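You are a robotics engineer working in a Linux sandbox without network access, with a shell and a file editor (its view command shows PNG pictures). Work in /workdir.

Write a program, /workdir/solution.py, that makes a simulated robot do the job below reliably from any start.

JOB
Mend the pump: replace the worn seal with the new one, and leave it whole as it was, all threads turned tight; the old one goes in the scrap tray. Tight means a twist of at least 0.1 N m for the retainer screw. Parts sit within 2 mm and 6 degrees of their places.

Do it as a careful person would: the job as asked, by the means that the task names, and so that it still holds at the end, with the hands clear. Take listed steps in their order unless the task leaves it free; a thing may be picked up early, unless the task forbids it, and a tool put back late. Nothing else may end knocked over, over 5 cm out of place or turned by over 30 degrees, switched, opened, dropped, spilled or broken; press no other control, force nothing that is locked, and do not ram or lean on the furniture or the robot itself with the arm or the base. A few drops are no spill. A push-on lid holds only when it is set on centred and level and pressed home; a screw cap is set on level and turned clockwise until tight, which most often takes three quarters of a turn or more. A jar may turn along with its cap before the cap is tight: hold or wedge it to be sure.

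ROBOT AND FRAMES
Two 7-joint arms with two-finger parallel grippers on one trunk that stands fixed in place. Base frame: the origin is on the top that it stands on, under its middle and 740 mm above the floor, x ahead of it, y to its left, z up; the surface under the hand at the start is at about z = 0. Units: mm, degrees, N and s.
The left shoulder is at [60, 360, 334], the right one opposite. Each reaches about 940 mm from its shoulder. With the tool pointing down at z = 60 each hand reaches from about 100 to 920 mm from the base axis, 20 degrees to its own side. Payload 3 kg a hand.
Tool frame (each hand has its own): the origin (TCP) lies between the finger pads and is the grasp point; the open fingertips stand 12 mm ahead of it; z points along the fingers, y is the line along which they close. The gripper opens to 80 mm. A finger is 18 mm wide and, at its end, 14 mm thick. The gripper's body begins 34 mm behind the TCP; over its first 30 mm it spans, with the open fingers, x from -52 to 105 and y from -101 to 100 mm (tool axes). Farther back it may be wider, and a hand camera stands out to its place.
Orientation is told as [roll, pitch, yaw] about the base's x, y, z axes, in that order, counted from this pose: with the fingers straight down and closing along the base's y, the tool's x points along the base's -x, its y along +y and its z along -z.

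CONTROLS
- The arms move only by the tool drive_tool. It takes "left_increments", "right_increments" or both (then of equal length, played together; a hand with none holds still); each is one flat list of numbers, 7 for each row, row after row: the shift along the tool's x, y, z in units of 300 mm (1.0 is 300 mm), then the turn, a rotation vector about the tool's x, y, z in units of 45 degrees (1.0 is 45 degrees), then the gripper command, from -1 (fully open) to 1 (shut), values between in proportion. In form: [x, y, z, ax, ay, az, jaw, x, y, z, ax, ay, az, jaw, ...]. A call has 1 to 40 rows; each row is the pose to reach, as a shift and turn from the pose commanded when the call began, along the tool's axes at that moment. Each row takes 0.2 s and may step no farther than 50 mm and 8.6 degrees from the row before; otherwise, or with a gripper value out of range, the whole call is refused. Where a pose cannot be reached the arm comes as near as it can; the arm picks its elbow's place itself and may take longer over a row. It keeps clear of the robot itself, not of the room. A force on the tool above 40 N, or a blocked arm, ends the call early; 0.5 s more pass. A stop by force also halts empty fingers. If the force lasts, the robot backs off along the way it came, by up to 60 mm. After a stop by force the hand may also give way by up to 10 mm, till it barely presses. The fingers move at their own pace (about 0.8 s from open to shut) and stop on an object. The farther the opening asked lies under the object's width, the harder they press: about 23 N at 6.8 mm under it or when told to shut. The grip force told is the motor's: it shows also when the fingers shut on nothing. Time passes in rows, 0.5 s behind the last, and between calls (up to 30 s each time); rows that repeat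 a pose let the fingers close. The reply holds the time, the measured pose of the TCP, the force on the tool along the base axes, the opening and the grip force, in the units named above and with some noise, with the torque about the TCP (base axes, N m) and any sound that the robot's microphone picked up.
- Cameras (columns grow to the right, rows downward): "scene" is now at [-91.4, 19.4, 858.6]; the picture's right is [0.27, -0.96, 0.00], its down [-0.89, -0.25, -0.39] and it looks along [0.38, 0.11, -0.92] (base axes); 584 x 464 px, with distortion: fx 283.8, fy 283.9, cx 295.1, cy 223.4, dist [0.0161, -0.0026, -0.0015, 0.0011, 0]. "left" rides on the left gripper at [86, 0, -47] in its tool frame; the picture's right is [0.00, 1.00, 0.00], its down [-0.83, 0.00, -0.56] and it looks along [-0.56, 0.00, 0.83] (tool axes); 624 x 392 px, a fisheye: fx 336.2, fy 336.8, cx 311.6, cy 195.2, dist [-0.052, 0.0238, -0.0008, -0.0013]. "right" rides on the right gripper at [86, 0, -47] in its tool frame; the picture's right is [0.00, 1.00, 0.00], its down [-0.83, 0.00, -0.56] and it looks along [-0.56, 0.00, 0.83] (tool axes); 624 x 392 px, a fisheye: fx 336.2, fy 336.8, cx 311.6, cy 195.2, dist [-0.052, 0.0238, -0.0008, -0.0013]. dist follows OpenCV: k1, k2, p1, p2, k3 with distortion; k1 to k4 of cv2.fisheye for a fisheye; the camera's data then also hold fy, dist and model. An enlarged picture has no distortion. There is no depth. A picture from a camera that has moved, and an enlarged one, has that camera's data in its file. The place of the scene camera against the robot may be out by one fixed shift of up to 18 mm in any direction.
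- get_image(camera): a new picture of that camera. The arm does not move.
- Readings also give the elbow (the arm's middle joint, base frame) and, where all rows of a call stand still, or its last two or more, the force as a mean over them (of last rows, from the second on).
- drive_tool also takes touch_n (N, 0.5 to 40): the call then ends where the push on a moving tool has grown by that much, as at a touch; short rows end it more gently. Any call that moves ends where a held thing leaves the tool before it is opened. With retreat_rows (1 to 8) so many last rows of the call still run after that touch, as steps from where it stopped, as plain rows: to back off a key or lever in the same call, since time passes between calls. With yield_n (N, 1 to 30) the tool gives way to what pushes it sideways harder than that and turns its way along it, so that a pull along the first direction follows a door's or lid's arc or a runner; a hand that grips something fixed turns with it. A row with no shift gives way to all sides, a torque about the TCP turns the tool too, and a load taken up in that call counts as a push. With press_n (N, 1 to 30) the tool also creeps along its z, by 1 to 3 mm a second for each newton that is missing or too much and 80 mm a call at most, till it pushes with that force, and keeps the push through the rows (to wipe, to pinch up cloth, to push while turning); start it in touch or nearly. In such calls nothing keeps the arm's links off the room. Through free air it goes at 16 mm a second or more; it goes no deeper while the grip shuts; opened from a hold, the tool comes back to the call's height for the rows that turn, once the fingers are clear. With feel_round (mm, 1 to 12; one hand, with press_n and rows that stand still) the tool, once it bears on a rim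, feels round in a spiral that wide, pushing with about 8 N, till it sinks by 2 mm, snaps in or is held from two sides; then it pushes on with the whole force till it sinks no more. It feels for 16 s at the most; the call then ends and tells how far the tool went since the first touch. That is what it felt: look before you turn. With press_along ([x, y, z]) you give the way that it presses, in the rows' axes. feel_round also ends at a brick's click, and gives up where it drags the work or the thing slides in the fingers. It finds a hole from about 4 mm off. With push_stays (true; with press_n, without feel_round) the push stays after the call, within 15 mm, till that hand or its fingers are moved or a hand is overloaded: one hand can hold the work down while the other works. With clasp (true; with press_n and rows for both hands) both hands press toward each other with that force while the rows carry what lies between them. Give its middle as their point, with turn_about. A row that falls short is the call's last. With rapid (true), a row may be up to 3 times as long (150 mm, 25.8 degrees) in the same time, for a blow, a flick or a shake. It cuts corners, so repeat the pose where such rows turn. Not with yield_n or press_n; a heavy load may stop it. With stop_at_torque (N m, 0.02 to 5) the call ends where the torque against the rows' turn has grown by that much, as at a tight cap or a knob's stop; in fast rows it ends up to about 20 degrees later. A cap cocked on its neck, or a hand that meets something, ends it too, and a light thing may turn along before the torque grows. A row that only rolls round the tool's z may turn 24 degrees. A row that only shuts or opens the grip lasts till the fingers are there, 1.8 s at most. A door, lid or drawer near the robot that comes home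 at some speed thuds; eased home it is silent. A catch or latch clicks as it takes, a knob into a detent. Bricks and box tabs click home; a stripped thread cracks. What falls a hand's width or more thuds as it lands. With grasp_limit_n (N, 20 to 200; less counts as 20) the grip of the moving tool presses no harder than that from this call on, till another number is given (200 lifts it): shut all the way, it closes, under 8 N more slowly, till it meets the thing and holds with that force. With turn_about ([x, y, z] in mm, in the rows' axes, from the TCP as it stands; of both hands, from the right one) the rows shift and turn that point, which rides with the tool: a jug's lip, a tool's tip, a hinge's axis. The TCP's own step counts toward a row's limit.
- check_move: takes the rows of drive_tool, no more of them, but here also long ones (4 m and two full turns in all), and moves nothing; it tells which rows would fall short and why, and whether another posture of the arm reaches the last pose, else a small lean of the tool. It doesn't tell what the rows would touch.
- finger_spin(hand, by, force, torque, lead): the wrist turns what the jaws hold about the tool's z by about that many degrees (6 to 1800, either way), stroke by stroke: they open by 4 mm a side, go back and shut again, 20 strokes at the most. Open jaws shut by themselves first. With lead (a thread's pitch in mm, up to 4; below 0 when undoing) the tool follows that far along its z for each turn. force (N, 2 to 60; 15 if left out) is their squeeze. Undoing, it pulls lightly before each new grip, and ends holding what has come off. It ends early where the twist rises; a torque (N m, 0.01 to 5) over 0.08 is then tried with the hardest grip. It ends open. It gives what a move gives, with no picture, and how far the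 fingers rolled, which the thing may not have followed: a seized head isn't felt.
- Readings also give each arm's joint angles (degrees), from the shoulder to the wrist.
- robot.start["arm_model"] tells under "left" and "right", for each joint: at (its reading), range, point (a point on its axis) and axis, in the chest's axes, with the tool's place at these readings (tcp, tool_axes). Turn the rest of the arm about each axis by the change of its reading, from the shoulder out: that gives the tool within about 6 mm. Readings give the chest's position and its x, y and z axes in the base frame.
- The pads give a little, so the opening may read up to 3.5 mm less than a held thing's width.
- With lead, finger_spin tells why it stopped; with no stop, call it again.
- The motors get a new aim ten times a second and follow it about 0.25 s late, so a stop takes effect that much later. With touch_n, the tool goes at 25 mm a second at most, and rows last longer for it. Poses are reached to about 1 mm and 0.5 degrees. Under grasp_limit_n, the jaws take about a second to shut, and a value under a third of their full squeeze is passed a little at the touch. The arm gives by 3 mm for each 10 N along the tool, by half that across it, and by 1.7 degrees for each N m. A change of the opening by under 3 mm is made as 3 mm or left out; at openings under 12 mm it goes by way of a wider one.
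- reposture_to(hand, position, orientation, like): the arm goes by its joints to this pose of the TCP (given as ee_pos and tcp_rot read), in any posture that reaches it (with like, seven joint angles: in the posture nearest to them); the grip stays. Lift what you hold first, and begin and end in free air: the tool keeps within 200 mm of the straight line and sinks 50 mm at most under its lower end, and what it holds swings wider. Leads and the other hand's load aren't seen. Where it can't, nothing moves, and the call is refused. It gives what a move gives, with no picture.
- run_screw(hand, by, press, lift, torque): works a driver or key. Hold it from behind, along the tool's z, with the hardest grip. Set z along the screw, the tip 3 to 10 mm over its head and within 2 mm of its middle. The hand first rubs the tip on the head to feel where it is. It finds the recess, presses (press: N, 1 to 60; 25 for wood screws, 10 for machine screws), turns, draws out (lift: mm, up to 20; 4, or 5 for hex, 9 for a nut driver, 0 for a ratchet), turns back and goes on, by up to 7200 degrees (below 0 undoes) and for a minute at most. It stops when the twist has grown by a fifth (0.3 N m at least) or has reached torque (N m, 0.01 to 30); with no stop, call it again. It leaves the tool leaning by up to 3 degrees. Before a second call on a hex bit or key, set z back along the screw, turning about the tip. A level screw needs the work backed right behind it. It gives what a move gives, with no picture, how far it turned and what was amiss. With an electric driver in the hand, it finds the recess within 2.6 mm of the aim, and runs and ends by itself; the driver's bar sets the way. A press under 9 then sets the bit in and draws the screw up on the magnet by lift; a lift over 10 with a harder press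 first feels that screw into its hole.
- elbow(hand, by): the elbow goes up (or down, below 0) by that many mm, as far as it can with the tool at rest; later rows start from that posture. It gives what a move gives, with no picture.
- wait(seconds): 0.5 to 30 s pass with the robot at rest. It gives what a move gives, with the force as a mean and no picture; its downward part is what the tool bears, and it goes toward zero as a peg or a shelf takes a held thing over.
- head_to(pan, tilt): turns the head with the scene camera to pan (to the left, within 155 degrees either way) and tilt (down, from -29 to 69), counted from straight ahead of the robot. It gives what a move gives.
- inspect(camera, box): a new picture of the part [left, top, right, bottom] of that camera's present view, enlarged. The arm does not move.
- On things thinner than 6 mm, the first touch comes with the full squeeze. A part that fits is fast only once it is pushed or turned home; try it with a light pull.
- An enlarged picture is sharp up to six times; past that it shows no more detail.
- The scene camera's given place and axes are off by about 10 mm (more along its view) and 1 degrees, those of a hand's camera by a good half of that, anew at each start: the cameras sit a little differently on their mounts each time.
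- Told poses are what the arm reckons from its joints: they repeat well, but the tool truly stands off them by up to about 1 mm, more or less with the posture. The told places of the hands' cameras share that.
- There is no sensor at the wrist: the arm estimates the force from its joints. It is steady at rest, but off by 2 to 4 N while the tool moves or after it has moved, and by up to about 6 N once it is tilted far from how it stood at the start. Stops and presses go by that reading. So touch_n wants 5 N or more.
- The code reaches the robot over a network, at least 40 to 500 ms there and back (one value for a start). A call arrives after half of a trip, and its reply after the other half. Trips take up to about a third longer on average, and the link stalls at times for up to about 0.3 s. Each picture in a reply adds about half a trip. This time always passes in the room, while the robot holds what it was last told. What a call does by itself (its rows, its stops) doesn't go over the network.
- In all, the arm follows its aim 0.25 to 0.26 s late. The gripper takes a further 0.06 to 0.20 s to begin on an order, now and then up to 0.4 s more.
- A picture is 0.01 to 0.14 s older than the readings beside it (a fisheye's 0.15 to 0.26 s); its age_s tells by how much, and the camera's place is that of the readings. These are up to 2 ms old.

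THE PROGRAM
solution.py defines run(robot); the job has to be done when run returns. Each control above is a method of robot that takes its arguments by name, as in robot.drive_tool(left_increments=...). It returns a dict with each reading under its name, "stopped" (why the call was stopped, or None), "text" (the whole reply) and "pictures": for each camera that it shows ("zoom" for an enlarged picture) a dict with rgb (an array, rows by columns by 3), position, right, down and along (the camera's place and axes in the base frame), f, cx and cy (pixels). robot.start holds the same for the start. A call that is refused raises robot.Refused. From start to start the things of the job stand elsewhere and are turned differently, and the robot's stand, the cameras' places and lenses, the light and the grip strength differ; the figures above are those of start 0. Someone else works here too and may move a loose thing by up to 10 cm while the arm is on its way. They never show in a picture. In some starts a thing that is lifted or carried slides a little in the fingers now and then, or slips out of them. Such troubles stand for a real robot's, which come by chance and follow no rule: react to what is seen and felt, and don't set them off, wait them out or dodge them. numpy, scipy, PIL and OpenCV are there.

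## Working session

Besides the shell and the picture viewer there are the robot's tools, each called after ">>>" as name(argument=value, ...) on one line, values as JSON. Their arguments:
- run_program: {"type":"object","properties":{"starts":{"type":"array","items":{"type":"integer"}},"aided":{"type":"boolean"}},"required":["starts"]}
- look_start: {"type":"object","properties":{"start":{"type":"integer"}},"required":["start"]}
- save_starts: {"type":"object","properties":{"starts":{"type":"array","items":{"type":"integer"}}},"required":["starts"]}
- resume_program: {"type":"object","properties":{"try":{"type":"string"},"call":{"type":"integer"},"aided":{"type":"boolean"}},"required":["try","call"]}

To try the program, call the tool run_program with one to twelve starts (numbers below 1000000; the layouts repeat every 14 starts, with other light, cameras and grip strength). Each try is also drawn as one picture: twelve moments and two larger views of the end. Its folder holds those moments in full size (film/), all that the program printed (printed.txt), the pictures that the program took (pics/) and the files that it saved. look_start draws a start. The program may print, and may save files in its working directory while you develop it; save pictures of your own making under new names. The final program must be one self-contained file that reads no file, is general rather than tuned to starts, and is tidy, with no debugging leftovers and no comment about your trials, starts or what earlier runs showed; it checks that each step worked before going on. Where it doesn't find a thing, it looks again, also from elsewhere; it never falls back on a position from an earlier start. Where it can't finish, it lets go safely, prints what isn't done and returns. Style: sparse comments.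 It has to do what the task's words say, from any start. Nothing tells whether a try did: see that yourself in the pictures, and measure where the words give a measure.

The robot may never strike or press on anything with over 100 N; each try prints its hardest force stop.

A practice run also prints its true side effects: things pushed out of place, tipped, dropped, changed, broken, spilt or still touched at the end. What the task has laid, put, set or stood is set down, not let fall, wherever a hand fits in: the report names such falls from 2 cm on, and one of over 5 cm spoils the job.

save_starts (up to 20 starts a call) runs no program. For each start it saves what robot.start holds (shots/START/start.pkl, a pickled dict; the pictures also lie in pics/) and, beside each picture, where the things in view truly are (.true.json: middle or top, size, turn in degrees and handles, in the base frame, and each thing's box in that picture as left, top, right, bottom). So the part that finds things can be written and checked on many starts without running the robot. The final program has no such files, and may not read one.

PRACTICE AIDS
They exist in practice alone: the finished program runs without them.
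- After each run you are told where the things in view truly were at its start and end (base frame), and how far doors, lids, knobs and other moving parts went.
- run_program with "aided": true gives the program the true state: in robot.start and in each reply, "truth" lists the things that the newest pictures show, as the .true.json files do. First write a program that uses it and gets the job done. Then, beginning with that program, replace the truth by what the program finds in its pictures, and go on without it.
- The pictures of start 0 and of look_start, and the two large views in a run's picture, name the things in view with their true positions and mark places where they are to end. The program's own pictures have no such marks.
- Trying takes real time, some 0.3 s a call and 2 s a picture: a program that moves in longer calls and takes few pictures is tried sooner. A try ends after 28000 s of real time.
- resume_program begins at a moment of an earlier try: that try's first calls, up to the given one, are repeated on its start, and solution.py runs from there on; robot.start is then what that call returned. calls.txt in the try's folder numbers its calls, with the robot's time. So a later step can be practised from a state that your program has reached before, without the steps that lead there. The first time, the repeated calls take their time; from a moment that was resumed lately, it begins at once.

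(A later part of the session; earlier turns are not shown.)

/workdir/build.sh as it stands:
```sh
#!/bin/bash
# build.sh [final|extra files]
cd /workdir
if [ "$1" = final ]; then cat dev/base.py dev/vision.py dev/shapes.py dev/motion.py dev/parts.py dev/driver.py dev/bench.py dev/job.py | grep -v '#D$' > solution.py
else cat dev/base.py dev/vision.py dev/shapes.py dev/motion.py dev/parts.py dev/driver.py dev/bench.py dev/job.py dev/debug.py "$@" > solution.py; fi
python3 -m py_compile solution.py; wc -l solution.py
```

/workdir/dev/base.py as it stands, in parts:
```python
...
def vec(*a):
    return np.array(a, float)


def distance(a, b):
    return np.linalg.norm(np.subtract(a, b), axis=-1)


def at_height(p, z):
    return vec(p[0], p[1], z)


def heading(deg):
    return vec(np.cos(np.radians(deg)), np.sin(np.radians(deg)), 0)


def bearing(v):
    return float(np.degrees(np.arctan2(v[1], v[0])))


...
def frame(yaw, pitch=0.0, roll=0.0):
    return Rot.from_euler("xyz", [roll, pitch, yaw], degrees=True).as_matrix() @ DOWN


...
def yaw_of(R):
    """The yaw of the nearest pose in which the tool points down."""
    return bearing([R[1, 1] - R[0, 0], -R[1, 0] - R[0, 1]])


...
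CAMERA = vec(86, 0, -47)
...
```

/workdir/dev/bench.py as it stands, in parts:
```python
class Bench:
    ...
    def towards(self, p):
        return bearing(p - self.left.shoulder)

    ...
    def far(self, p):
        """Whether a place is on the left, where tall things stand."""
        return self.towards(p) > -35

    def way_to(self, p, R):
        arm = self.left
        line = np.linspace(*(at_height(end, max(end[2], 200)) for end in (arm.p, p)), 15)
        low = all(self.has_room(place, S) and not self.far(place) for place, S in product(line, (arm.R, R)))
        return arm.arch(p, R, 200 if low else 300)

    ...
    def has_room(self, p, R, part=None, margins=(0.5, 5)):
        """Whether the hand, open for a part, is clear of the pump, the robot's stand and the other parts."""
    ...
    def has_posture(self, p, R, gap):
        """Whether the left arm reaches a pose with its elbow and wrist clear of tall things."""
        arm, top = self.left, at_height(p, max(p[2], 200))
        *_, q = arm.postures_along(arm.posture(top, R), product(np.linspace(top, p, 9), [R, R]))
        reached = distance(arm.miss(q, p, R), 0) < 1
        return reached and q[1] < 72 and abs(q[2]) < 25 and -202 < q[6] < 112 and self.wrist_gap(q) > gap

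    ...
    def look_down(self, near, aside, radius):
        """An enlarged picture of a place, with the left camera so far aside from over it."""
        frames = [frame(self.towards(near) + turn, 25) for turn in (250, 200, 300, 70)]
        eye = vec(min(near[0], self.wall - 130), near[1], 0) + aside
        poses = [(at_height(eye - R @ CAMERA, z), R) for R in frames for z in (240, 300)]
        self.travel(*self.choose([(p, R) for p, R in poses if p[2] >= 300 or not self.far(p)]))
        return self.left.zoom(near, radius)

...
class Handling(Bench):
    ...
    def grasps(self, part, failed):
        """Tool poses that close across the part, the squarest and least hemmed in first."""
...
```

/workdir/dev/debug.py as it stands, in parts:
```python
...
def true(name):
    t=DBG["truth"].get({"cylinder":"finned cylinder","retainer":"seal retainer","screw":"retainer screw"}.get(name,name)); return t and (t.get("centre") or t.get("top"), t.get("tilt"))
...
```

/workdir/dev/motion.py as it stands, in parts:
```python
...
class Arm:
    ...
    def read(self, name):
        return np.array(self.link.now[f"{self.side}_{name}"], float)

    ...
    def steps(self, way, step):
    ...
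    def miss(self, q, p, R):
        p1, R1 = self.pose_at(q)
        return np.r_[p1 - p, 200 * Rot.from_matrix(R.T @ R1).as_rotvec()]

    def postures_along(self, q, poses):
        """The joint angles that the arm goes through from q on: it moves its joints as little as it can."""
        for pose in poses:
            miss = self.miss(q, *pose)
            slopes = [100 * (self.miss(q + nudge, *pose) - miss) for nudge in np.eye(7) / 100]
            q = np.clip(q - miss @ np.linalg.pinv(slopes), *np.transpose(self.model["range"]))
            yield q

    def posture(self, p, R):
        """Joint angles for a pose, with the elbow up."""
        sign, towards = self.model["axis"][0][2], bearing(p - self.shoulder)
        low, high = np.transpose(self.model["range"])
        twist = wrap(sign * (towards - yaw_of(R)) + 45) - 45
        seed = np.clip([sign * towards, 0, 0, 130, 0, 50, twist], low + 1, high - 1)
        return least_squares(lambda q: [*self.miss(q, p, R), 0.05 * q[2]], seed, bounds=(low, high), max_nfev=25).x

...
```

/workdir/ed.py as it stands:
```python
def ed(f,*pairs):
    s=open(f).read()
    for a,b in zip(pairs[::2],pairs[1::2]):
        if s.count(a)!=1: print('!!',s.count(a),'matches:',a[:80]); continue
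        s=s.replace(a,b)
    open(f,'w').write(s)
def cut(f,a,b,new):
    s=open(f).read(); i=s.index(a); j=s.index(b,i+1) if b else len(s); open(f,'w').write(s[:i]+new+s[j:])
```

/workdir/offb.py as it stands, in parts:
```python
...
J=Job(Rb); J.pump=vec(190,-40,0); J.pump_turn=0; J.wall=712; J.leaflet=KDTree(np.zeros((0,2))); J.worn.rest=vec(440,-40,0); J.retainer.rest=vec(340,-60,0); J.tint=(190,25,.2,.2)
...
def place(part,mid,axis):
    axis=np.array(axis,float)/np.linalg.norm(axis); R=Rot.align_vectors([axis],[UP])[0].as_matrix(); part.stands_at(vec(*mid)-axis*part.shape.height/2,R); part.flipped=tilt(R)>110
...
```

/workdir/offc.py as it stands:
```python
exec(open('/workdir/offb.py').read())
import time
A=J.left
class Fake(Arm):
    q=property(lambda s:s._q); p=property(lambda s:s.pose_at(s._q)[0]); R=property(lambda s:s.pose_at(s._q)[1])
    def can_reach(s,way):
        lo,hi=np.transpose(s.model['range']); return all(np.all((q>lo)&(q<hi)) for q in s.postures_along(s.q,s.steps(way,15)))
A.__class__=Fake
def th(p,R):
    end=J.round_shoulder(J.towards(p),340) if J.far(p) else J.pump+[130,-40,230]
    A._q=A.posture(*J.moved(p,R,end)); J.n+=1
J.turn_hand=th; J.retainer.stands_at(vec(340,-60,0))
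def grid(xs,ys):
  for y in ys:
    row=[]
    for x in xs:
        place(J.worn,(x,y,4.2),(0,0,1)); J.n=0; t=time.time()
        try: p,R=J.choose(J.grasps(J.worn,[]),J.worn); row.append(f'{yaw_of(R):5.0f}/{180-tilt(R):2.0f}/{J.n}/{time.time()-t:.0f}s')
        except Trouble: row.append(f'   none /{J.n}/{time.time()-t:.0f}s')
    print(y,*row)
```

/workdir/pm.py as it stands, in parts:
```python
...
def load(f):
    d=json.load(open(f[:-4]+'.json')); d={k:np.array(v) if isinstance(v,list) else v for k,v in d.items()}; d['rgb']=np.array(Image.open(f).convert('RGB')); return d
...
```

```bash
cd /workdir; python3 - <<'E'
from ed import *
ed('dev/bench.py','''        arm, top = self.left, at_height(p, max(p[2], 200))
        *_, q = arm.postures_along(arm.posture(top, R), product(np.linspace(top, p, 9), [R, R]))
        reached = distance(arm.miss(q, p, R), 0) < 1
''','''        arm, top = self.left, at_height(p, max(p[2], 300 if self.far(p) else 200))
        high = arm.posture(top, R)
        *_, q = arm.postures_along(high, product(np.linspace(top, p, 9), [R, R]))
        reached = distance(np.r_[arm.miss(high, top, R), arm.miss(q, p, R)], 0) < 1
''')
E
./build.sh; cat offb.py | head -30; timeout 550 python3 - <<'E'
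exec(open('offc.py').read())
print(J.pump)
grid([305,340,400],[500,350,260,220,160])
E
```

```text
1749 solution.py
exec(open('/workdir/off.py').read())
for f in ('parts','driver','bench','job'): exec(open(f'/workdir/dev/{f}.py').read())
note=lambda *a:None
J=Job(Rb); J.pump=vec(190,-40,0); J.pump_turn=0; J.wall=712; J.leaflet=KDTree(np.zeros((0,2))); J.worn.rest=vec(440,-40,0); J.retainer.rest=vec(340,-60,0); J.tint=(190,25,.2,.2)
J.cylinder.stands_at(vec(430,-170,0))
def place(part,mid,axis):
    axis=np.array(axis,float)/np.linalg.norm(axis); R=Rot.align_vectors([axis],[UP])[0].as_matrix(); part.stands_at(vec(*mid)-axis*part.shape.height/2,R); part.flipped=tilt(R)>110
def options(part,n=3):
    G=J.grasps(part,[])
    for m in [(0.5,5),(-2,0)]:
        ok=[g for g in G if J.has_room(*g,part,m)]
        print(m,len(ok),[(angles(R).round().tolist(),bool(J.has_posture(p,R))) for p,R in ok[::max(1,len(ok)//n)]])
[190. -40.   0.]
500   -80/15/22/3s   -85/ 0/1/0s   -90/ 0/1/0s
350  -170/15/10/3s  -110/15/22/3s  -110/ 0/1/0s
260  -145/15/2/2s  -130/15/22/3s  -125/ 0/1/0s
220  -140/15/22/3s  -135/ 0/1/0s  -130/ 0/1/0s
160    25/25/1/3s  -170/15/1/3s  -140/15/1/1s
```

```bash
cd /workdir; timeout 550 python3 - <<'E'
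exec(open('offc.py').read())
np.set_printoptions(suppress=True,linewidth=150)
print(A.model['range'])
for xy in [(305,500),(340,260)]:
    place(J.worn,(*xy,4.2),(0,0,1))
    p,R=J.grasps(J.worn,[])[0]
    th(p,R); way=J.way_to(p,R); st=A.steps(way,15)
    print(xy,yaw_of(R),A.posture(at_height(p,300),R).round())
    for k,(q,s) in enumerate(zip(A.postures_along(A.q,st),st)):
        if k<8 or k%4==0: print(s[0].round(),q.round(1),A.miss(q,*s).round(1))
E
```

```text
[[-164.0, 164.0], [-99.0, 99.0], [-164.0, 164.0], [6.0, 174.0], [-164.0, 164.0], [-33.0, 179.0], [-209.0, 119.0]]Traceback (most recent call last):
  File "<stdin>", line 7, in <module>
  File "<string>", line 11, in th
AttributeError: 'Job' object has no attribute 'n'
```

```bash
cd /workdir; timeout 550 python3 - <<'E'
exec(open('offc.py').read())
np.set_printoptions(suppress=True,linewidth=150); J.n=0
for xy in [(305,500),(340,260)]:
    place(J.worn,(*xy,4.2),(0,0,1))
    p,R=J.grasps(J.worn,[])[0]
    th(p,R); way=J.way_to(p,R); st=A.steps(way,15)
    print(xy,yaw_of(R),A.posture(at_height(p,300),R).round())
    for k,(q,s) in enumerate(zip(A.postures_along(A.q,st),st)):
        if k<5 or k%4==0: print(s[0].round(),q.round(1),A.miss(q,*s).round(1))
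E
```

```text
(305, 500) -80.00000000000003 [ -30.  -50.    0.  166.   -0.   64. -110.]
[349. 525. 318.] [ -29.8  -38.5    0.   156.7   -0.    61.9 -109.8] [ 0.   0.  -0.1  0.   0.   0. ]
[337. 518. 313.] [ -29.8  -41.3    0.   159.1   -0.    62.1 -109.8] [ 0.1  0.1 -0.3  0.   0.   0. ]
[325. 512. 308.] [ -29.8  -44.2   -0.   161.6   -0.    62.6 -109.8] [ 0.2  0.1 -0.4  0.   0.   0. ]
[313. 505. 303.] [ -29.8  -47.2   -0.   164.    -0.    63.2 -109.8] [ 0.2  0.1 -0.4  0.   0.   0. ]
[305. 500. 296.] [ -29.8  -49.2   -0.   166.1   -0.    63.  -109.8] [ 0.1  0.1 -0.2 -0.  -0.   0. ]
[305. 500. 238.] [ -29.8  -43.5   -0.   172.1   -0.    51.4 -109.8] [-0.4 -0.2  0.1 -0.  -0.  -0. ]
[305. 500. 180.] [ -29.8  -33.3   -0.   174.    -0.    37.1 -109.8] [13.8  7.9 15.3 -7.   2.5 -0. ]
[305. 500. 122.] [ -29.8  -18.6   -0.   174.    -0.    21.  -109.8] [ 26.8  15.3  22.5 -11.9   4.3  -0. ]
[305. 500.  64.] [ -29.8    0.4   -0.   174.     0.     3.9 -109.8] [14.1  8.1  7.7 -5.7  2.   0. ]
[305. 500.  13.] [ -29.8   17.1    0.   171.8    0.    -8.9 -109.8] [-0.1 -0.1 -0.1 -0.  -0.  -0. ]
(340, 260) -130.0 [  20.  -46.    0.  164.   -0.   62. -110.]
[374. 248. 317.] [  19.6  -38.4   -0.   156.7   -0.    61.7 -110.4] [ 0.  -0.  -0.1  0.   0.   0. ]
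[362. 252. 311.] [  19.6  -41.    -0.   159.3   -0.    61.7 -110.4] [ 0.1 -0.  -0.3  0.   0.   0. ]
[349. 257. 305.] [  19.6  -43.6   -0.   161.8   -0.    61.8 -110.4] [ 0.1 -0.1 -0.3  0.   0.   0. ]
[340. 260. 296.] [  19.6  -45.4   -0.   164.    -0.    61.3 -110.4] [ 0.1 -0.  -0.1 -0.  -0.   0. ]
[340. 260. 282.] [  19.6  -44.4   -0.   165.7   -0.    58.7 -110.4] [-0.4  0.1  0.1 -0.  -0.   0. ]
[340. 260. 224.] [  19.6  -37.4   -0.   170.9   -0.    46.5 -110.4] [-0.4  0.2  0.1 -0.  -0.  -0. ]
[340. 260. 165.] [  19.6  -26.1   -0.   174.    -0.    32.  -110.4] [-0.2  0.1  0.3 -0.1  0.  -0. ]
[340. 260. 107.] [  19.6  -10.8   -0.   174.    -0.    16.3 -110.4] [ 4.1 -1.5  2.8 -1.7  0.6 -0. ]
[340. 260.  49.] [  19.6    6.7    0.   172.2    0.     1.1 -110.4] [-0.5  0.2 -0.2  0.   0.  -0. ]
```

```bash
cd /workdir; python3 - <<'E'
from ed import *
ed('dev/bench.py','''        arm, top = self.left, at_height(p, max(p[2], 300 if self.far(p) else 200))
        high = arm.posture(top, R)
        *_, q = arm.postures_along(high, product(np.linspace(top, p, 9), [R, R]))
        reached = distance(np.r_[arm.miss(high, top, R), arm.miss(q, p, R)], 0) < 1
''','''        arm, top = self.left, at_height(p, max(p[2], 200))
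        *descent, q = arm.postures_along(arm.posture(top, R), product(np.linspace(top, p, 9), [R, R]))
        reached = distance(arm.miss(q, p, R), 0) < 1 and np.max(descent, 0)[3] < 173.5
''')
E
./build.sh; timeout 570 python3 - <<'E'
exec(open('offc.py').read())
print(J.pump)
grid([305,340,400],[500,350,260,220,160,100])
E
```

```text
1748 solution.py
[190. -40.   0.]
500   -80/15/1/1s   -85/ 0/1/0s   -90/ 0/1/0s
350  -110/30/1/4s  -110/15/1/1s  -110/ 0/1/0s
260  -160/15/1/2s  -130/15/1/2s  -125/ 0/1/0s
220  -140/15/1/1s  -135/ 0/1/0s  -130/ 0/1/0s
160    25/25/1/2s  -170/15/1/2s  -140/15/1/1s
100   170/30/1/2s   150/15/1/1s   120/15/1/1s
```

```bash
cd /workdir; ls runs | tail -20; sed -n '136,160p' runs/056_start42004/calls.txt | cut -c1-150; cat dev/res.py | tail -5 | cut -c1-600
```

```text
055_start8407
055_start8410
055_start8411
055_start8412
055_start8413
056_start42000
056_start42001
056_start42002
056_start42003
056_start42004
056_start42005
056_start42007
056_start42008
056_start42009
056_start42011
056_start42012
056_start42013
057_start42004
058_start42004
059_start42004
136 238.9 s drive_tool
137 241.5 s drive_tool
138 243.6 s drive_tool
139 245.6 s drive_tool
140 246.6 s drive_tool
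141 248.6 s drive_tool
142 252.8 s drive_tool
143 253.8 s drive_tool
144 256.4 s drive_tool
145 257.8 s drive_tool
146 260.1 s drive_tool
147 261.1 s drive_tool
148 261.2 s get_image
149 261.5 s check_move
150 263.5 s drive_tool
151 263.6 s inspect
152 263.8 s check_move
153 265.4 s drive_tool
154 265.5 s inspect
155 269.8 s get_image
156 272.8 s drive_tool
157 274.1 s reposture_to
158 276.7 s drive_tool
159 277.9 s reposture_to
160 278.0 s check_move
    job.cylinder.rest,job.retainer.rest,sp=(job.left.level(job.pump+w,0) for w in ([240,-130,0],[150,-20,0],[250,0,0])); job.screw.rest=job.worn.rest=job.new.rest=sp
    job.cylinder.stands_at(job.cylinder.rest); job.overviews=[(job.pump+s,R,None) for s,R in OVERVIEWS[::-1]]; d=job.driver
    try:
        job.cylinder.stands_at(vec(430,-172,-0.2)); job.fit_cylinder()
    except Exception: log(traceback.format_exc()); print(traceback.format_exc()[-400:])
```

```bash
cd /workdir; cat runs/056_start42004/printed.txt; ls runs/056_start42004; cat > runs/056_start42004/log.txt <<'E'
cal right [-2.152,5.971,8.513,0.04,-0.152,-0.207,190.609,-40.867,160.172]
cal left [-7.583,3.089,8.336,0.839,-0.078,0.004,189.331,-40.262,159.491]
wall 712 [185 25 0.17 0.2]
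E
grep -h "wall" runs/055_*/log.txt | head -12; grep -n "def mat_tint" -A12 dev/vision.py
```

```text
Stopped: the left arm falls short. Not done: scrap the worn seal, fit the new seal, refit the retainer, tighten the screw, put the driver back, refit the cylinder.
calls.txt
film
film.png
pics
printed.txt
solution.py
   >>30 wall 712.0 [177.52  25.     0.17   0.21] 727
   >>30 wall 714.8 [180.2   25.     0.18   0.18] 576
   >>30 wall 713.2 [180.49  25.     0.18   0.17] 519
   >>30 wall 712.9 [180.37  25.     0.18   0.2 ] 634
   >>30 wall 713.3 [179.23  25.     0.18   0.19] 782
   >>30 wall 715.3 [180.1   25.     0.18   0.22] 475
   >>30 wall 716.1 [181.58  25.     0.18   0.21] 847
   >>30 wall 713.1 [178.38  25.     0.17   0.21] 1070
   >>32 wall 711.3 [180.55  25.     0.18   0.17] 802
   >>30 wall 713.5 [181.6   25.     0.18   0.23] 978
   >>32 wall 663.2 [178.89  25.     0.18   0.16] 826
   >>30 wall 713.4 [179.86  25.     0.18   0.19] 630
```

```bash
cd /workdir; sed -i 's/wall 712 \[185/wall 712 [180/' runs/056_start42004/log.txt; python3 mkres.py 056_start42004 'job.retainer.stands_at(job.retainer.rest); job.search(job.worn); job.carry(job.worn,job.scrap); job.fit_seal(); print("ok")'; ./build.sh dev/res.py
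```

```text
1763 solution.py
```

>>> resume_program(try="056_start42004", call=147, aided=true)

```text
start 42004: the program ran to its end; ended at 425 s after 104 calls; force stops 0; side effects: rs block power is still touched; picture: runs/060_start42004/film.png
truly, at the start (base frame, mm): new seal middle [250.0, -260.0, 20.0], turned -90.0 degrees; finned cylinder middle [190.0, -40.0, 134.0], turned -90.0 degrees; scrap tray top [250.0, 600.0, 4.0], turned 180.0 degrees; cup seal leaflet middle [514.0, 377.0, 133.0], turned -100.0 degrees; electric cross screwdriver middle [211.0, 390.0, 159.0], turned -90.0 degrees; tool block middle [210.0, 390.0, 35.0], turned -90.0 degrees
truly, at the end (base frame, mm): new seal middle [250.0, -260.0, 20.0], turned -90.0 degrees; seal retainer middle [339.0, -60.0, 8.0], turned -90.0 degrees; finned cylinder middle [428.0, -171.0, 24.0], turned -89.0 degrees; retainer screw middle [338.0, -59.0, 13.0], turned 46.0 degrees; worn seal middle [256.0, 600.0, 8.0], turned -12.0 degrees; scrap tray top [250.0, 600.0, 4.0], turned 180.0 degrees; electric cross screwdriver middle [487.0, -402.0, 359.0], turned 125.0 degrees; way bar (green end pushed in: it drives in; red: o middle [479.0, -409.0, 309.0], slid to -5.0 (shut -5.0, open 5.0); electric cross screwdriver shaft middle [478.0, -409.0, 256.0], turned to 5542.6 degrees (shut 0.0, open 360.0); scrap tray middle [250.0, 600.0, 15.0], turned -90.0 degrees; tool block middle [210.0, 390.0, 35.0], turned -90.0 degrees; cup seal leaflet middle [514.0, 377.0, 133.0], turned -100.0 degrees
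truly, parts that move: electric cross screwdriver shaft turns from 0 (shut) to 360 (open) degrees: 5542.6 at the start, 5542.6 to 5542.6 on the way, 5542.6 at the end; way bar (green end pushed in: it drives in; red: o slides from -5 (shut) to 5 (open) mm: -5 at the start, -5 to -5 on the way, -5 at the end
                                ~~~~~~~~~~~~^^
  File "solution.py", line 1635, in fit_seal
    self.carry(part, self.install)
    ~~~~~~~~~~^^^^^^^^^^^^^^^^^^^^
  File "solution.py", line 1503, in carry
    self.search(part)
    ~~~~~~~~~~~^^^^^^
  File "solution.py", line 1301, in search
    raise Trouble(f"the {part.name} is not to be found")
<run_path>.Trouble: the new seal is not to be found
```

```bash
cd /workdir; grep -n ">>" runs/060_start42004/log.txt | cut -c1-200; python3 lg.py 060_start42004 1-70 | cut -c1-230
```

```text
1:   >>0 !!! search worn seal
7:   >>3 chosen [382. 132. 240.] [   0.   25. -145.] 62 0
11:   >>6 chosen [276. 161. 240.] [   0.   25. -145.] 62 0
14:   >>8 place [341. 161.  21.] [12.3]
16:   >>9 !!! found worn seal [340.9 157.6   5.3] 0 0.83 ([343.0, 159.0, 4.0], 0)
18:   >>10 chosen [340. 157.  15.] [   0.   10. -130.] 62 28
32:   >>17 held worn seal 10 0 False
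50:   >>26 down worn seal 0.8 [-2.  1. -0.]
65:   >>37 sight [ -0.3   0.2 131.1]
74:   >>43 chosen [ 247. -261.   30.] [   0.    0. -175.] 62 0
87:   >>50 !!! dropped new seal [ 250.9 -259.9   50.8]
89:   >>51 !!! search new seal
93:   >>53 place [ 244. -266.   21.] []
98:   >>56 chosen [ 256. -230.  240.] [  0.  25. 128.] 62 0
102:   >>59 chosen [ 187. -144.  240.] [  0.  25. 128.] 62 0
105:   >>61 place [ 244. -194.   21.] []
126:   >>75 chosen [496. 386. 300.] [   0.   25. -106.] 62 0
132:   >>78 chosen [396. 340. 300.] [   0.   25. -106.] 62 0
135:   >>80 place [437. 388.  21.] []
147:   >>88 chosen [605. 760. 300.] [   0.   25. -130.] 62 0
157:   >>96 chosen [582. 663. 300.] [  0.  25. -80.] 62 0
162:   >>100 place [692. 731.  21.] []
1 l 262.1 [369.8,247.3,320.4] [-0.1,25,-130.3] F [0.9,-2.1,-0.8] g 79.7 0.1
2 get
3 check_move every row is in reach
 >>3 chosen [382. 132. 240.] [0. 25. -145.] 62 0
4 l 264.6 [382.7,131.6,240.1] [0.5,25,-144.9] F [0.7,-1.8,1] g 79.7 0.1
5 ins
6 check_move every row is in reach
 >>6 chosen [276. 161. 240.] [0. 25. -145.] 62 0
7 l 266.6 [275.8,162.1,240.6] [-0.3,24.9,-145.4] F [1.2,-1.2,0.5] g 79.7 0.1
8 ins
 >>8 place [341. 161. 21.] [12.3]
9 get
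 >>9 !!! found worn seal [340.9 157.6 5.3] 0 0.83 ([343,159,4],0)
10 check_move every row is in reach
 >>10 chosen [340. 157. 15.] [0. 10. -130.] 62 28
11 l 275.5 [339.2,156.3,60] [0.2,10.2,-129.9] F [-0.7,-1.4,1.7] g 60.9 0.1
12 ins
 fit12 SEAL 5 [342.4 159.2 2.2] [1.6 1.6 1.1] tilt 2 yaw 0.1 score 0.69
13 l 276.9 [341.6,157.6,50] [0,9.7,-129.9] F [-0.7,-1.3,0.5] g 60.9 0.1
14 l 279.4 [341.6,158.2,15.2] [-0.3,10.3,-129.9] F [1.2,-2,1.8] g 60.9 0.1 {touch_n: 12}
15 l 280.9 [341.6,158.1,15.1] [-0.3,10.3,-129.9] F [1.1,-1.9,1.8] g 41.8 17.4 {grasp_limit_n: 25}
16 l 282.9 [341.7,158.1,25.6] [-0.3,10.3,-129.9] F [1.6,-1.3,-0.5] g 42.2 9.2
17 l 284.6 [341.4,158.1,56.5] [-0.3,10.3,-129.9] F [0.6,0.2,-0.6] g 42.2 9.7
 >>17 held worn seal 10 0 False
18 l 287.7 [318.1,-79.2,231] [-0.1,10.3,-153.9] F [-0.1,-1,1.1] g 42.2 9.0
19 l 293.5 [278.4,620.2,319.4] [-7.8,6.5,-0.4] F [1.3,-0.7,0.8] g 41.8 8.0
20 repos l 295.6 [278.1,620,319.2] [-7.7,6.5,-0.2] F [0.8,-0.3,0.2] g 41.8 8.4
21 l 296.6 [266.2,605.6,320.3] [-7.7,6.5,-0.7] F [1.5,1.1,-0.3] g 41.8 7.9
22 get
23 l 298.8 [250.7,598.6,125.3] [-2.1,1.5,0] F [0.9,-0.7,0.8] g 41.8 8.6
24 get
 fit24 TRAY 6 [248.3 600.3 35.1] [-2.3 0.5 0. ] yaw -0.6 score 0.67
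25 l 301.2 [255,601.7,29.9] [-1.5,1.3,0] F [-0.7,1.2,0.8] g 41.8 8.0
26 l 303.9 [255.3,600.5,18.9] [-1.5,1.3,0] F [0.2,-0.3,1.4] g 41.8 7.7 {touch_n: 5} STOP11 touch
 >>26 down worn seal 0.8 [-2. 1. -0.]
27 l 304.7 [255.4,600.5,20.1] [-1.5,1.3,0] F [0.4,-1.3,0.2] g 41.8 8.4
28 l 306.2 [255.4,600.5,20] [-1.5,1.3,0] F [0.4,-1.3,0.3] g 47.9 0.0 {grasp_limit_n: 200}
29 l 308.0 [255.3,600.4,67.8] [-1.5,1.3,0] F [0.7,-2,-0.1] g 47.9 0.1
30 l 309.0 [255.6,601.1,108] [-1.5,1.3,0] F [0.3,0.7,0] g 47.9 0.0
31 get
32 l 311.4 [274.9,624.6,320.2] [-1.6,1.4,0] F [0,-1.2,-0.8] g 47.9 0.0
33 l 317.2 [389.9,33.1,274.4] [0,0,-164.9] F [1.5,-0.1,1.6] g 47.9 0.0
34 l 319.9 [319.9,-80.8,230.8] [0.2,0.2,132.8] F [1.6,-0.6,0.3] g 47.9 0.0
35 repos l 321.6 [320,-80.8,230.8] [0.2,0.2,132.9] F [0.2,0.3,0.2] g 47.9 0.0
36 l 323.4 [189.2,-39.9,191.1] [0,-0.2,120.1] F [1,-1.2,0.2] g 47.9 0.1
37 ins
 fit37 PISTON 2 [189. -40.1 131.1] [-0.3 0.2 0. ] yaw 0.0 score 0.8
 >>37 sight [-0.3 0.2 131.1]
38 l 325.5 [318.8,-80.9,229.8] [-0.1,0,132.5] F [1,0.2,1.1] g 47.9 0.1
39 l 328.1 [319.2,-80.6,230.2] [-0.2,0,-175.2] F [-0.3,-0.4,0.4] g 47.9 0.0
40 l 329.1 [318.7,-79.6,230.3] [0.3,0.2,-174.7] F [0.4,-0.3,1] g 47.9 0.0
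41 get
42 ins
 fit42 SEAL 2 [247.2 -260.8 17.1] [-0.5 -0.7 0. ] yaw 0.0 score 0.61
 fit42 SEAL 2 [247.2 -260.8 17.1] [0. -0. 0.] yaw 0.0 score 0.61
43 check_move every row is in reach
 >>43 chosen [247. -261. 30.] [0. 0. -175.] 62 0
44 l 332.8 [245.9,-260.1,75.2] [0.1,-0.2,-175.2] F [0.2,0.2,0.4] g 60.9 0.0
45 ins
 fit45 SEAL 2 [250.4 -260. 17.1] [3.3 0.8 0. ] yaw 0.0 score 0.62
 fit45 SEAL 2 [250.4 -260. 17.1] [-0. 0. 0.] yaw 0.0 score 0.63
46 l 334.2 [250.5,-260.2,65.5] [0.1,-0.2,-175.1] F [1,-0.3,1.1] g 60.9 0.0
47 l 336.9 [251.1,-260,29.8] [-0.1,0.2,-174.6] F [0.9,-0.4,0.3] g 60.9 0.1 {touch_n: 12}
48 l 338.5 [251.1,-260,29.7] [-0.1,0.2,-174.6] F [0.9,-0.3,0.4] g 42.5 7.0 {grasp_limit_n: 25}
49 l 340.4 [251.1,-259.9,39.8] [-0.1,0.2,-174.6] F [0.9,-0.1,0.1] g 42.5 7.4
50 l 341.7 [250.9,-259.9,50.8] [-0.1,0.2,-174.6] F [0.7,-1,-0.9] g 41.0 0.1 STOP2 the held thing left the tool
 >>50 !!! dropped new seal [250.9 -259.9 50.8]
51 l 343.7 [250.6,-260.1,220] [-0.1,0.2,-174.6] F [-0.2,-1.1,0] g 79.9 0.1
 >>51 !!! search new seal
52 l 346.1 [280,-100,350.1] [0.2,24.8,-179.8] F [-0.4,-1.3,1.2] g 79.9 0.1
53 get
 >>53 place [244. -266. 21.] []
54 l 348.5 [319.1,-80.1,230.5] [-0.3,25.2,-175.5] F [-0.3,-1.1,0.2] g 79.9 0.0
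55 l 350.7 [319.3,-79.7,230.1] [0.3,25.2,140.9] F [0.2,1.4,0.2] g 79.9 0.0
56 check_move every row is in reach
 >>56 chosen [256. -230. 240.] [0. 25. 128.] 62 0
57 l 352.9 [255.2,-230.1,239.5] [0.1,25.1,128.6] F [-0.2,1.2,0.6] g 79.9 0.2
58 ins
59 check_move every row is in reach
 >>59 chosen [187. -144. 240.] [0. 25. 128.] 62 0
60 l 354.8 [188.2,-143.2,240.6] [0.1,24.8,128.1] F [-0.7,-0.2,0.4] g 79.9 0.1
61 ins
 >>61 place [244. -194. 21.] []
62 l 360.2 [208,-70,329.6] [-0.3,29.9,120] F [0.6,0.3,-0.3] g 79.9 0.1
63 get
64 l 362.4 [319.1,-80.1,230] [-0.1,30,131.7] F [0.1,0.8,0.6] g 79.9 0.1
65 l 364.4 [319.2,-80.8,229.9] [0.2,25,167.2] F [0.4,1,0.2] g 79.9 0.1
66 l 366.7 [492.3,-99.9,330.2] [-0.2,25.1,179.8] F [-1.1,-0.6,0.4] g 79.9 0.1
67 get
68 l 369.2 [318.1,-80.8,230.7] [0.1,25,167.2] F [0.8,0.5,1.1] g 79.9 0.1
69 l 375.9 [378.9,243.2,321.5] [-0.3,25.4,-130.1] F [0.9,-2.3,1.1] g 79.9 0.1
70 l 376.9 [370.7,246.7,319.8] [0,24.8,-130] F [1.6,-1.6,0] g 79.9 0.1
```

```bash
cd /workdir; python3 lg.py 060_start42004 70-104 | cut -c1-200; timeout 550 python3 - <<'E'
exec(open('offc.py').read())
np.set_printoptions(suppress=True,linewidth=150); J.n=0
near=vec(244,-266,21); self=J
out = heading(bearing(near - self.pump - [0, np.clip((near - self.pump)[1], 0, 120), 0])) * 40
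for side in (55,-55):
    aside=out + heading(self.towards(near) + 20) * side
    frames = [frame(self.towards(near) + turn, 25) for turn in (250, 200, 300, 70)]
    eye = vec(min(near[0], self.wall - 130), near[1], 0) + aside
    for p,R in [(at_height(eye - R @ CAMERA, z), R) for R in frames for z in (240, 300)]:
        q=A.posture(p,R)
        print(p.round(),round(yaw_of(R)),J.has_room(p,R),J.has_posture(p,R,62),q.round(),A.miss(q,p,R).round())
E
```

```text
70 l 376.9 [370.7,246.7,319.8] [0,24.8,-130] F [1.6,-1.6,0] g 79.9 0.1
71 get
72 l 378.2 [378.7,243.8,319.5] [0,24.7,-130] F [-0.7,-2.8,2.1] g 79.9 0.0
73 l 380.1 [399,379.8,320.2] [0.1,24.9,-105.5] F [1.6,-2,1.7] g 79.9 0.0
74 repos l 381.5 [399.1,380.2,320.4] [0,25,-105.6] F [1,-1.7,1.1] g 79.9 0.1
75 check_move every row is in reach
 >>75 chosen [496. 386. 300.] [0. 25. -106.] 62 0
76 l 383.2 [496.5,384.9,299.8] [0.1,25,-105.6] F [-1,-1.3,1] g 79.9 0.1
77 ins
78 check_move every row is in reach
 >>78 chosen [396. 340. 300.] [0. 25. -106.] 62 0
79 l 385.1 [395.2,341.7,299.9] [0.2,25,-105.6] F [2.2,-3.6,1.6] g 79.9 0.1
80 ins
 >>80 place [437. 388. 21.] []
81 l 390.2 [399,340.6,320.2] [0.1,25,-105.6] F [0.9,-1.7,1] g 79.9 0.0
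82 l 392.1 [380.2,476.4,319.9] [0.2,24.8,-90.2] F [2,-2.1,1.9] g 79.9 0.2
83 l 393.1 [370.5,472.7,319.6] [-0.5,25.1,-90] F [2,-0.4,1.6] g 79.9 0.1
84 get
85 l 394.5 [379,475.6,320.6] [-0.4,25.1,-90] F [-0.4,-0.7,0.9] g 79.9 0.1
86 l 396.7 [334.5,561.3,320.2] [0.1,25.3,-129.7] F [1.2,-1.6,0.9] g 79.9 0.0
87 repos l 398.5 [334.7,561.2,320.3] [0.3,25.1,-129.9] F [1.4,-1.8,1.7] g 79.9 0.0
88 check_move every row is in reach
 >>88 chosen [605. 760. 300.] [0. 25. -130.] 62 0
89 l 399.6 [334.6,561.2,320.4] [0.3,25.1,-129.9] F [1.4,-1.8,1.7] g 79.9 0.0
90 l 400.7 [333.2,561.4,319.3] [-0.2,25.4,-129.6] F [1.2,-1.8,1.6] g 79.9 0.1
91 l 403.7 [603.7,760.5,298.9] [-0.3,24.9,-129.6] F [1,-3.1,0.5] g 79.9 0.1
92 ins
93 l 406.7 [333.8,562.4,319.6] [0.2,24.7,-129.4] F [2.2,-2.4,0.8] g 79.9 0.2
94 l 409.1 [353.9,529.8,320.3] [-0.2,25.2,-79.5] F [1.8,-0.7,-0.2] g 79.9 0.1
95 repos l 410.9 [354,529.3,320.2] [-0.2,25.1,-79.5] F [0.4,-1.5,0.6] g 79.9 0.0
96 check_move every row is in reach
 >>96 chosen [582. 663. 300.] [0. 25. -80.] 62 0
97 l 412.0 [354.8,530,320.1] [-0.1,25.1,-79.5] F [0.5,-1.6,0.2] g 79.9 0.1
98 l 413.1 [353.6,531,320.2] [-0.1,25.1,-79.5] F [1.4,-1.2,0.7] g 79.9 0.0
99 l 415.5 [582.1,663.2,299.2] [-0.1,25,-79.8] F [1.7,-2.1,1.9] g 79.9 0.1
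100 ins
 >>100 place [692. 731. 21.] []
101 l 421.5 [353.7,529.9,320.1] [0,25,-79.8] F [1.1,-2.2,2.5] g 79.9 0.1
102 l 423.3 [254.4,638.4,320] [0.1,24.9,-54.7] F [1.6,-1.6,1] g 79.9 0.0
103 l 424.4 [249.5,630.1,319.5] [0,25,-55.3] F [2.8,-0.9,1.3] g 79.9 0.0
104 get
<run_path>.Dropped: STOP2 the held thing left the tool
During handling of the above exception,another exception occurred:
<run_path>.Trouble: the new seal is not to be found
[ 228. -346.  240.] 176 False True [ 82.  34.  -0.  86. -29.  58. -87.] [ 0. -0.  0.  0.  0. -0.]
[ 228. -346.  300.] 176 False True [ 82.  31.  -0.  82. -27.  64. -90.] [-0.  0. -0.  0.  0.  0.]
[ 251. -302.  240.] 126 False True [  74.   21.   -0.  112.  -20.   25. -143.] [ 0. -0. -0.  0. -0.  0.]
[ 251. -302.  300.] 126 False True [  75.   16.   -0.  109.  -17.   32. -146.] [-0.  0. -0.  0. -0.  0.]
[ 246. -391.  240.] -134 False False [ 87.  67. -18.  27.  -4.  97. -57.] [ -2.  12.  -2. -12.  -8.   0.]
[ 246. -391.  300.] -134 False False [ 87.  63. -20.  27.  -4. 100. -58.] [ -2.  17.  -4. -17. -10.  -0.]
[ 344. -353.  240.] -4 True False [59. 67. 14. 27. 10. 97. 62.] [-2.  5. -1.  5. -3. -0.]
[ 344. -353.  300.] -4 True False [ 58.  63.  15.  27.   9. 100.  64.] [-5.  9. -2. 10. -5.  0.]
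[ 163. -257.  240.] 176 False True [ 86.  18.  -0. 110. -32.  53. -78.] [-0. -0.  0.  0. -0. -0.]
[ 163. -257.  300.] 176 False True [ 86.  14.  -0. 108. -29.  59. -82.] [ 0. -0. -0.  0. -0.  0.]
[ 186. -214.  240.] 126 False True [  77.    7.   -0.  132.  -29.   20. -131.] [-0. -0.  0. -0. -0.  0.]
[ 186. -214.  300.] 126 False True [  78.    1.   -0.  130.  -22.   28. -138.] [-0. -0.  0. -0. -0. -0.]
[ 181. -303.  240.] -134 False True [ 85.  38.  -0.  76. -19.  84. -44.] [-0.  0. -0.  0.  0. -0.]
[ 181. -303.  300.] -134 False True [ 85.  36.  -0.  70. -18.  91. -46.] [-0.  0. -0. -0.  0.  0.]
[ 279. -264.  240.] -4 True True [65. 32. -0. 86. 22. 76. 53.] [-0.  0.  0. -0.  0.  0.]
[ 279. -264.  300.] -4 True True [64. 29. -0. 82. 22. 82. 55.] [ 0. -0.  0.  0. -0.  0.]
```

View /workdir/runs/060_start42004/film.png

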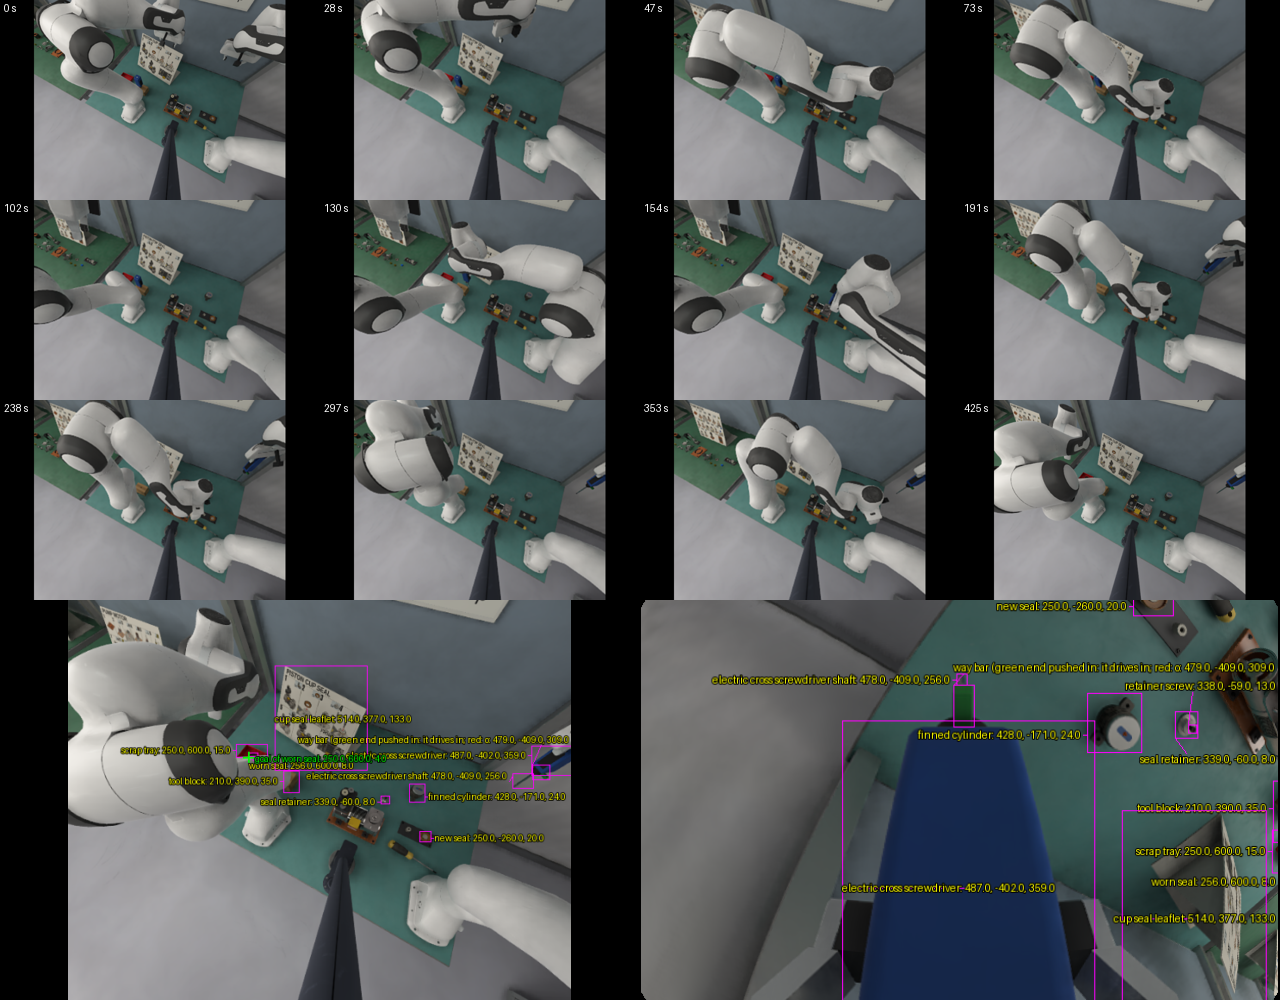

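```bash
cd /workdir; python3 - <<'E'
import json,glob
for s in range(14):
    d={}
    for f in glob.glob(f'shots/{s}/pics/*.true.json'):
        j=json.load(open(f))
        for t in (j if isinstance(j,list) else j.get('things',j)):
            d[t['name']]=t.get('centre') or t.get('top') or t.get('middle')
    print(s,{k:d.get(k) for k in ('finned cylinder','new seal','scrap tray','tool block')})
E
cat dev/base.py | sed -n 1,103p
```

```text
0 {'finned cylinder': [190.0, -40.0, 134.0], 'new seal': [250.0, -260.0, 20.0], 'scrap tray': None, 'tool block': None}
1 {'finned cylinder': [190.0, -40.0, 134.0], 'new seal': [250.0, -260.0, 20.0], 'scrap tray': [250.0, 600.0, 4.0], 'tool block': None}
2 {'finned cylinder': [190.0, -90.0, 134.0], 'new seal': [250.0, -310.0, 20.0], 'scrap tray': [250.0, 550.0, 4.0], 'tool block': [210.0, 340.0, 35.0]}
3 {'finned cylinder': [190.0, -40.0, 134.0], 'new seal': [250.0, -260.0, 20.0], 'scrap tray': [250.0, 600.0, 4.0], 'tool block': None}
4 {'finned cylinder': [190.0, -40.0, 134.0], 'new seal': [250.0, -260.0, 20.0], 'scrap tray': [250.0, 600.0, 4.0], 'tool block': [210.0, 390.0, 35.0]}
5 {'finned cylinder': [190.0, -40.0, 134.0], 'new seal': [250.0, -260.0, 20.0], 'scrap tray': [250.0, 600.0, 4.0], 'tool block': None}
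6 {'finned cylinder': [190.0, -40.0, 134.0], 'new seal': [250.0, -260.0, 20.0], 'scrap tray': [250.0, 600.0, 4.0], 'tool block': [210.0, 390.0, 35.0]}
7 {'finned cylinder': [190.0, -40.0, 134.0], 'new seal': [250.0, -260.0, 20.0], 'scrap tray': [250.0, 600.0, 4.0], 'tool block': None}
8 {'finned cylinder': [190.0, -40.0, 134.0], 'new seal': [250.0, -260.0, 20.0], 'scrap tray': [250.0, 600.0, 4.0], 'tool block': None}
9 {'finned cylinder': [190.0, -40.0, 134.0], 'new seal': [250.0, -260.0, 20.0], 'scrap tray': [250.0, 600.0, 4.0], 'tool block': [210.0, 390.0, 35.0]}
10 {'finned cylinder': [190.0, -40.0, 134.0], 'new seal': [250.0, -260.0, 20.0], 'scrap tray': [250.0, 600.0, 4.0], 'tool block': None}
11 {'finned cylinder': [190.0, -90.0, 134.0], 'new seal': [250.0, -310.0, 20.0], 'scrap tray': [250.0, 550.0, 4.0], 'tool block': None}
12 {'finned cylinder': [140.0, -90.0, 134.0], 'new seal': [200.0, -310.0, 20.0], 'scrap tray': [200.0, 550.0, 4.0], 'tool block': None}
13 {'finned cylinder': [190.0, -40.0, 134.0], 'new seal': [250.0, -260.0, 20.0], 'scrap tray': [250.0, 600.0, 4.0], 'tool block': None}
"""Replaces a pump's cup seal. The left hand moves the parts, the right one works the electric driver."""
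from contextlib import suppress
from functools import cache, cached_property
from itertools import product

import cv2
import numpy as np
from scipy.optimize import least_squares
from scipy.spatial import KDTree
from scipy.spatial.transform import Rotation as Rot

UP = np.array([0.0, 0.0, 1.0])
DOWN = np.diag([-1.0, 1.0, -1.0])
FLIP = np.diag([1.0, -1.0, -1.0])


class Trouble(Exception):
    """A step did not work and cannot be put right."""


class Dropped(Trouble):
    """The hand has lost what it held."""


def vec(*a):
    return np.array(a, float)


def distance(a, b):
    return np.linalg.norm(np.subtract(a, b), axis=-1)


def at_height(p, z):
    return vec(p[0], p[1], z)


def heading(deg):
    return vec(np.cos(np.radians(deg)), np.sin(np.radians(deg)), 0)


def bearing(v):
    return float(np.degrees(np.arctan2(v[1], v[0])))


def wrap(deg, period=360):
    return (deg + period / 2) % period - period / 2


def frame(yaw, pitch=0.0, roll=0.0):
    return Rot.from_euler("xyz", [roll, pitch, yaw], degrees=True).as_matrix() @ DOWN


def turned(yaw):
    return frame(yaw) @ DOWN


def leaning(towards, lean, yaw):
    """The tool pointing down, with its wrist leant towards a bearing."""
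    return Rot.from_rotvec(heading(towards + 90) * lean, degrees=True).as_matrix() @ frame(yaw)


def yaw_of(R):
    """The yaw of the nearest pose in which the tool points down."""
    return bearing([R[1, 1] - R[0, 0], -R[1, 0] - R[0, 1]])


def tilt(R):
    return float(np.degrees(np.arccos(np.clip(R[2, 2], -1, 1))))


def angle_between(R, S):
    return float(np.degrees(np.arccos(np.clip((np.sum(R * S) - 1) / 2, -1, 1))))


def angles(R):
    return Rot.from_matrix(R @ DOWN).as_euler("xyz", degrees=True)


# Heights over the bench.
CYLINDER_SEAT, SEAL_SEAT, RETAINER_SEAT = 110, 130, 131.7
SCREW_ENTERED, SCREW_TIGHT, SCREW_LOOSE = 138, 150, 156
STAND_TOP, TRAY_FLOOR, TRAY_RIM, BLOCK_TOP, DRIVER_TOP, LEAFLET_TOP = 16, 4, 34, 70, 226, 270
# The pump about its piston, as x and y ranges and a height.
PUMP_BOXES = [(-59, 55, -48, 170, 12), (-42, 42, -32, 152, 98), (-46, 46, -28, 28, 110),
              (-64, -30, 36, 84, 112), (-50, 50, 88, 155, 227)]

# Joint angles.
PARK = [2, -55, 0, 105, 0, 160, -45]
MIDWAY = [30, -20, 0, 120, 0, 80, -100]
WAITING = [25, -25, 0, 125, 0, 80, 0]
ELBOW_OUT = [28, 50, 72, 83, -49, 81, -78]

WORK_YAW = 120
CAMERA = vec(86, 0, -47)
# Where the right hand waits: empty, with the driver, and with the driver during a search.
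AWAY, HOLDING, ASIDE = ((vec(*p), frame(35)) for p in ([420, -560, 420], [560, -270, 380], [490, -400, 400]))
PASSING_PART = vec(450, 0, 350), frame(-90, -88)
PASSING_DRIVER = vec(460, -40, 425), frame(-65, -88)
STATION, REACHING = vec(390, -10, 532), frame(-105, -88)
OVERVIEWS = [(vec(20, -30, 330), frame(120, 30)), (vec(90, -60, 350), frame(180, 25))]
# Yaw, pitch, and how far the tool stands aside and back from what it looks at.
RIGHT_SIGHTINGS = [(30, 0, 0, 150), (90, 0, 50, 70), (120, 20, 0, 60), (180, 0, 0, 70), (180, -15, -40, 140)]
LEFT_SIGHTINGS = [(-90, 0, 0, 150), (180, -15, -40, 140), (180, 0, 0, 70), (120, 20, 0, 60), (100, 0, 50, 70)]
```

```bash
cd /workdir; python3 - <<'E'
from ed import *
ed('dev/bench.py','''        poses = [(at_height(eye - R @ CAMERA, z), R) for R in frames for z in (240, 300)]
''','''        eyes = [eye + heading(bearing(self.pump + [180, -40, 0] - eye)) * inward for inward in (0, 45, 90, 135)]
        poses = [(at_height(eye - R @ CAMERA, z), R) for eye, R, z in product(eyes, frames, (240, 300))]
''')
E
./build.sh; cat >> offc.py <<'E'
def lookgrid(xs,ys):
  J.travel=lambda p,R: setattr(J,'last',(p,R)); A.zoom=lambda *a:None
  for y in ys:
    row=[]
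    for x in xs:
        near=vec(x,y,21); self=J; s=''
        out = heading(bearing(near - self.pump - [0, np.clip((near - self.pump)[1], 0, 120), 0])) * 40
        es=[]
        for side in (55,-55):
            aside=out + heading(self.towards(near) + 20) * side; J.n=0
            try:
                J.look_down(near,aside,40); p,R=J.last; e=p+R@CAMERA; es.append(e); s+=f'{yaw_of(R):4.0f}/{distance(e[:2],near[:2]):3.0f} '
            except Trouble: s+='  none   '
        row.append(s+(f'b{distance(*es):3.0f}' if len(es)==2 else '    ')+'|')
    print(f'{y:5d}',*row)
E
timeout 570 python3 - <<'E'
exec(open('offc.py').read())
for pump in [(190,-40,0),(140,-90,0)]:
    J.pump=vec(*pump); print(pump); lookgrid([130,200,250,320,400],[-420,-360,-310,-260,-200,-150])
E
```

```text
1749 solution.py
(190, -40, 0)
 -420   none    -15/128     |   none    -10/ 87     |  124/ 78   -6/ 90 b 66|  128/ 94  128/ 93 b181|  134/ 57  134/ 19 b 76|
 -360  -14/ 90  116/124 b 82|  121/ 87   -9/ 44 b 79|  125/ 58   -5/ 25 b 82|  130/ 94  130/ 50 b141|  135/ 94 -175/ 18 b110|
 -310  -14/ 69  116/ 77 b 87|   -8/ 67   -8/ 28 b 95|  126/ 63   -4/ 24 b 86| -179/ 94  131/ 20 b110| -173/ 95 -173/ 17 b110|
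 -260  -14/ 74  -14/ 71 b 83|   -7/ 92   -7/ 29 b110|  127/ 69   -3/ 23 b 91| -177/ 94  133/ 18 b110| -171/ 95 -171/ 16 b110|
 -200  117/ 72  -13/ 28 b 94|   -6/ 92   -6/ 29 b110|  129/ 94  129/ 21 b110| -175/ 95 -175/ 16 b110| -169/ 95 -169/ 15 b110|
 -150  -12/ 84  -12/ 47 b110|  125/ 92   -5/ 29 b110| -180/ 95 -180/ 18 b125| -173/ 95 -173/ 15 b110| -166/ 95 -166/ 17 b110|
(140, -90, 0)
 -420   none    -15/130     |   none    -10/ 91     |  124/ 94   -6/ 94 b190|  128/ 95  128/ 98 b187|  134/ 55 -176/ 16 b 70|
 -360  -14/ 90  -14/ 83 b 65|   -9/ 84   -9/ 46 b 67|  125/ 77   -5/ 18 b 85|  130/ 95  130/ 55 b146|  135/ 95 -175/ 15 b110|
 -310  -14/ 71  116/ 79 b 82|   -8/ 66   -8/ 20 b 84|  126/ 64   -4/ 17 b 81| -179/ 95  131/ 15 b110| -173/ 95 -173/ 15 b110|
 -260  -14/ 73  -14/ 34 b 92|   -7/ 94   -7/ 19 b110|  127/ 95  127/ 15 b110| -177/ 95 -177/ 15 b125| -171/ 95 -171/ 16 b110|
 -200  -13/ 79  -13/ 26 b 88|   -6/ 95   -6/ 16 b110|  129/ 95  129/ 16 b110| -175/ 94 -175/ 19 b110| -169/ 94 -169/ 20 b110|
 -150  -12/ 90  -12/ 34 b110|  125/ 95   -5/ 17 b110| -180/ 93 -180/ 23 b110| -173/ 93 -173/ 25 b110| -166/ 93 -166/ 24 b110|
```

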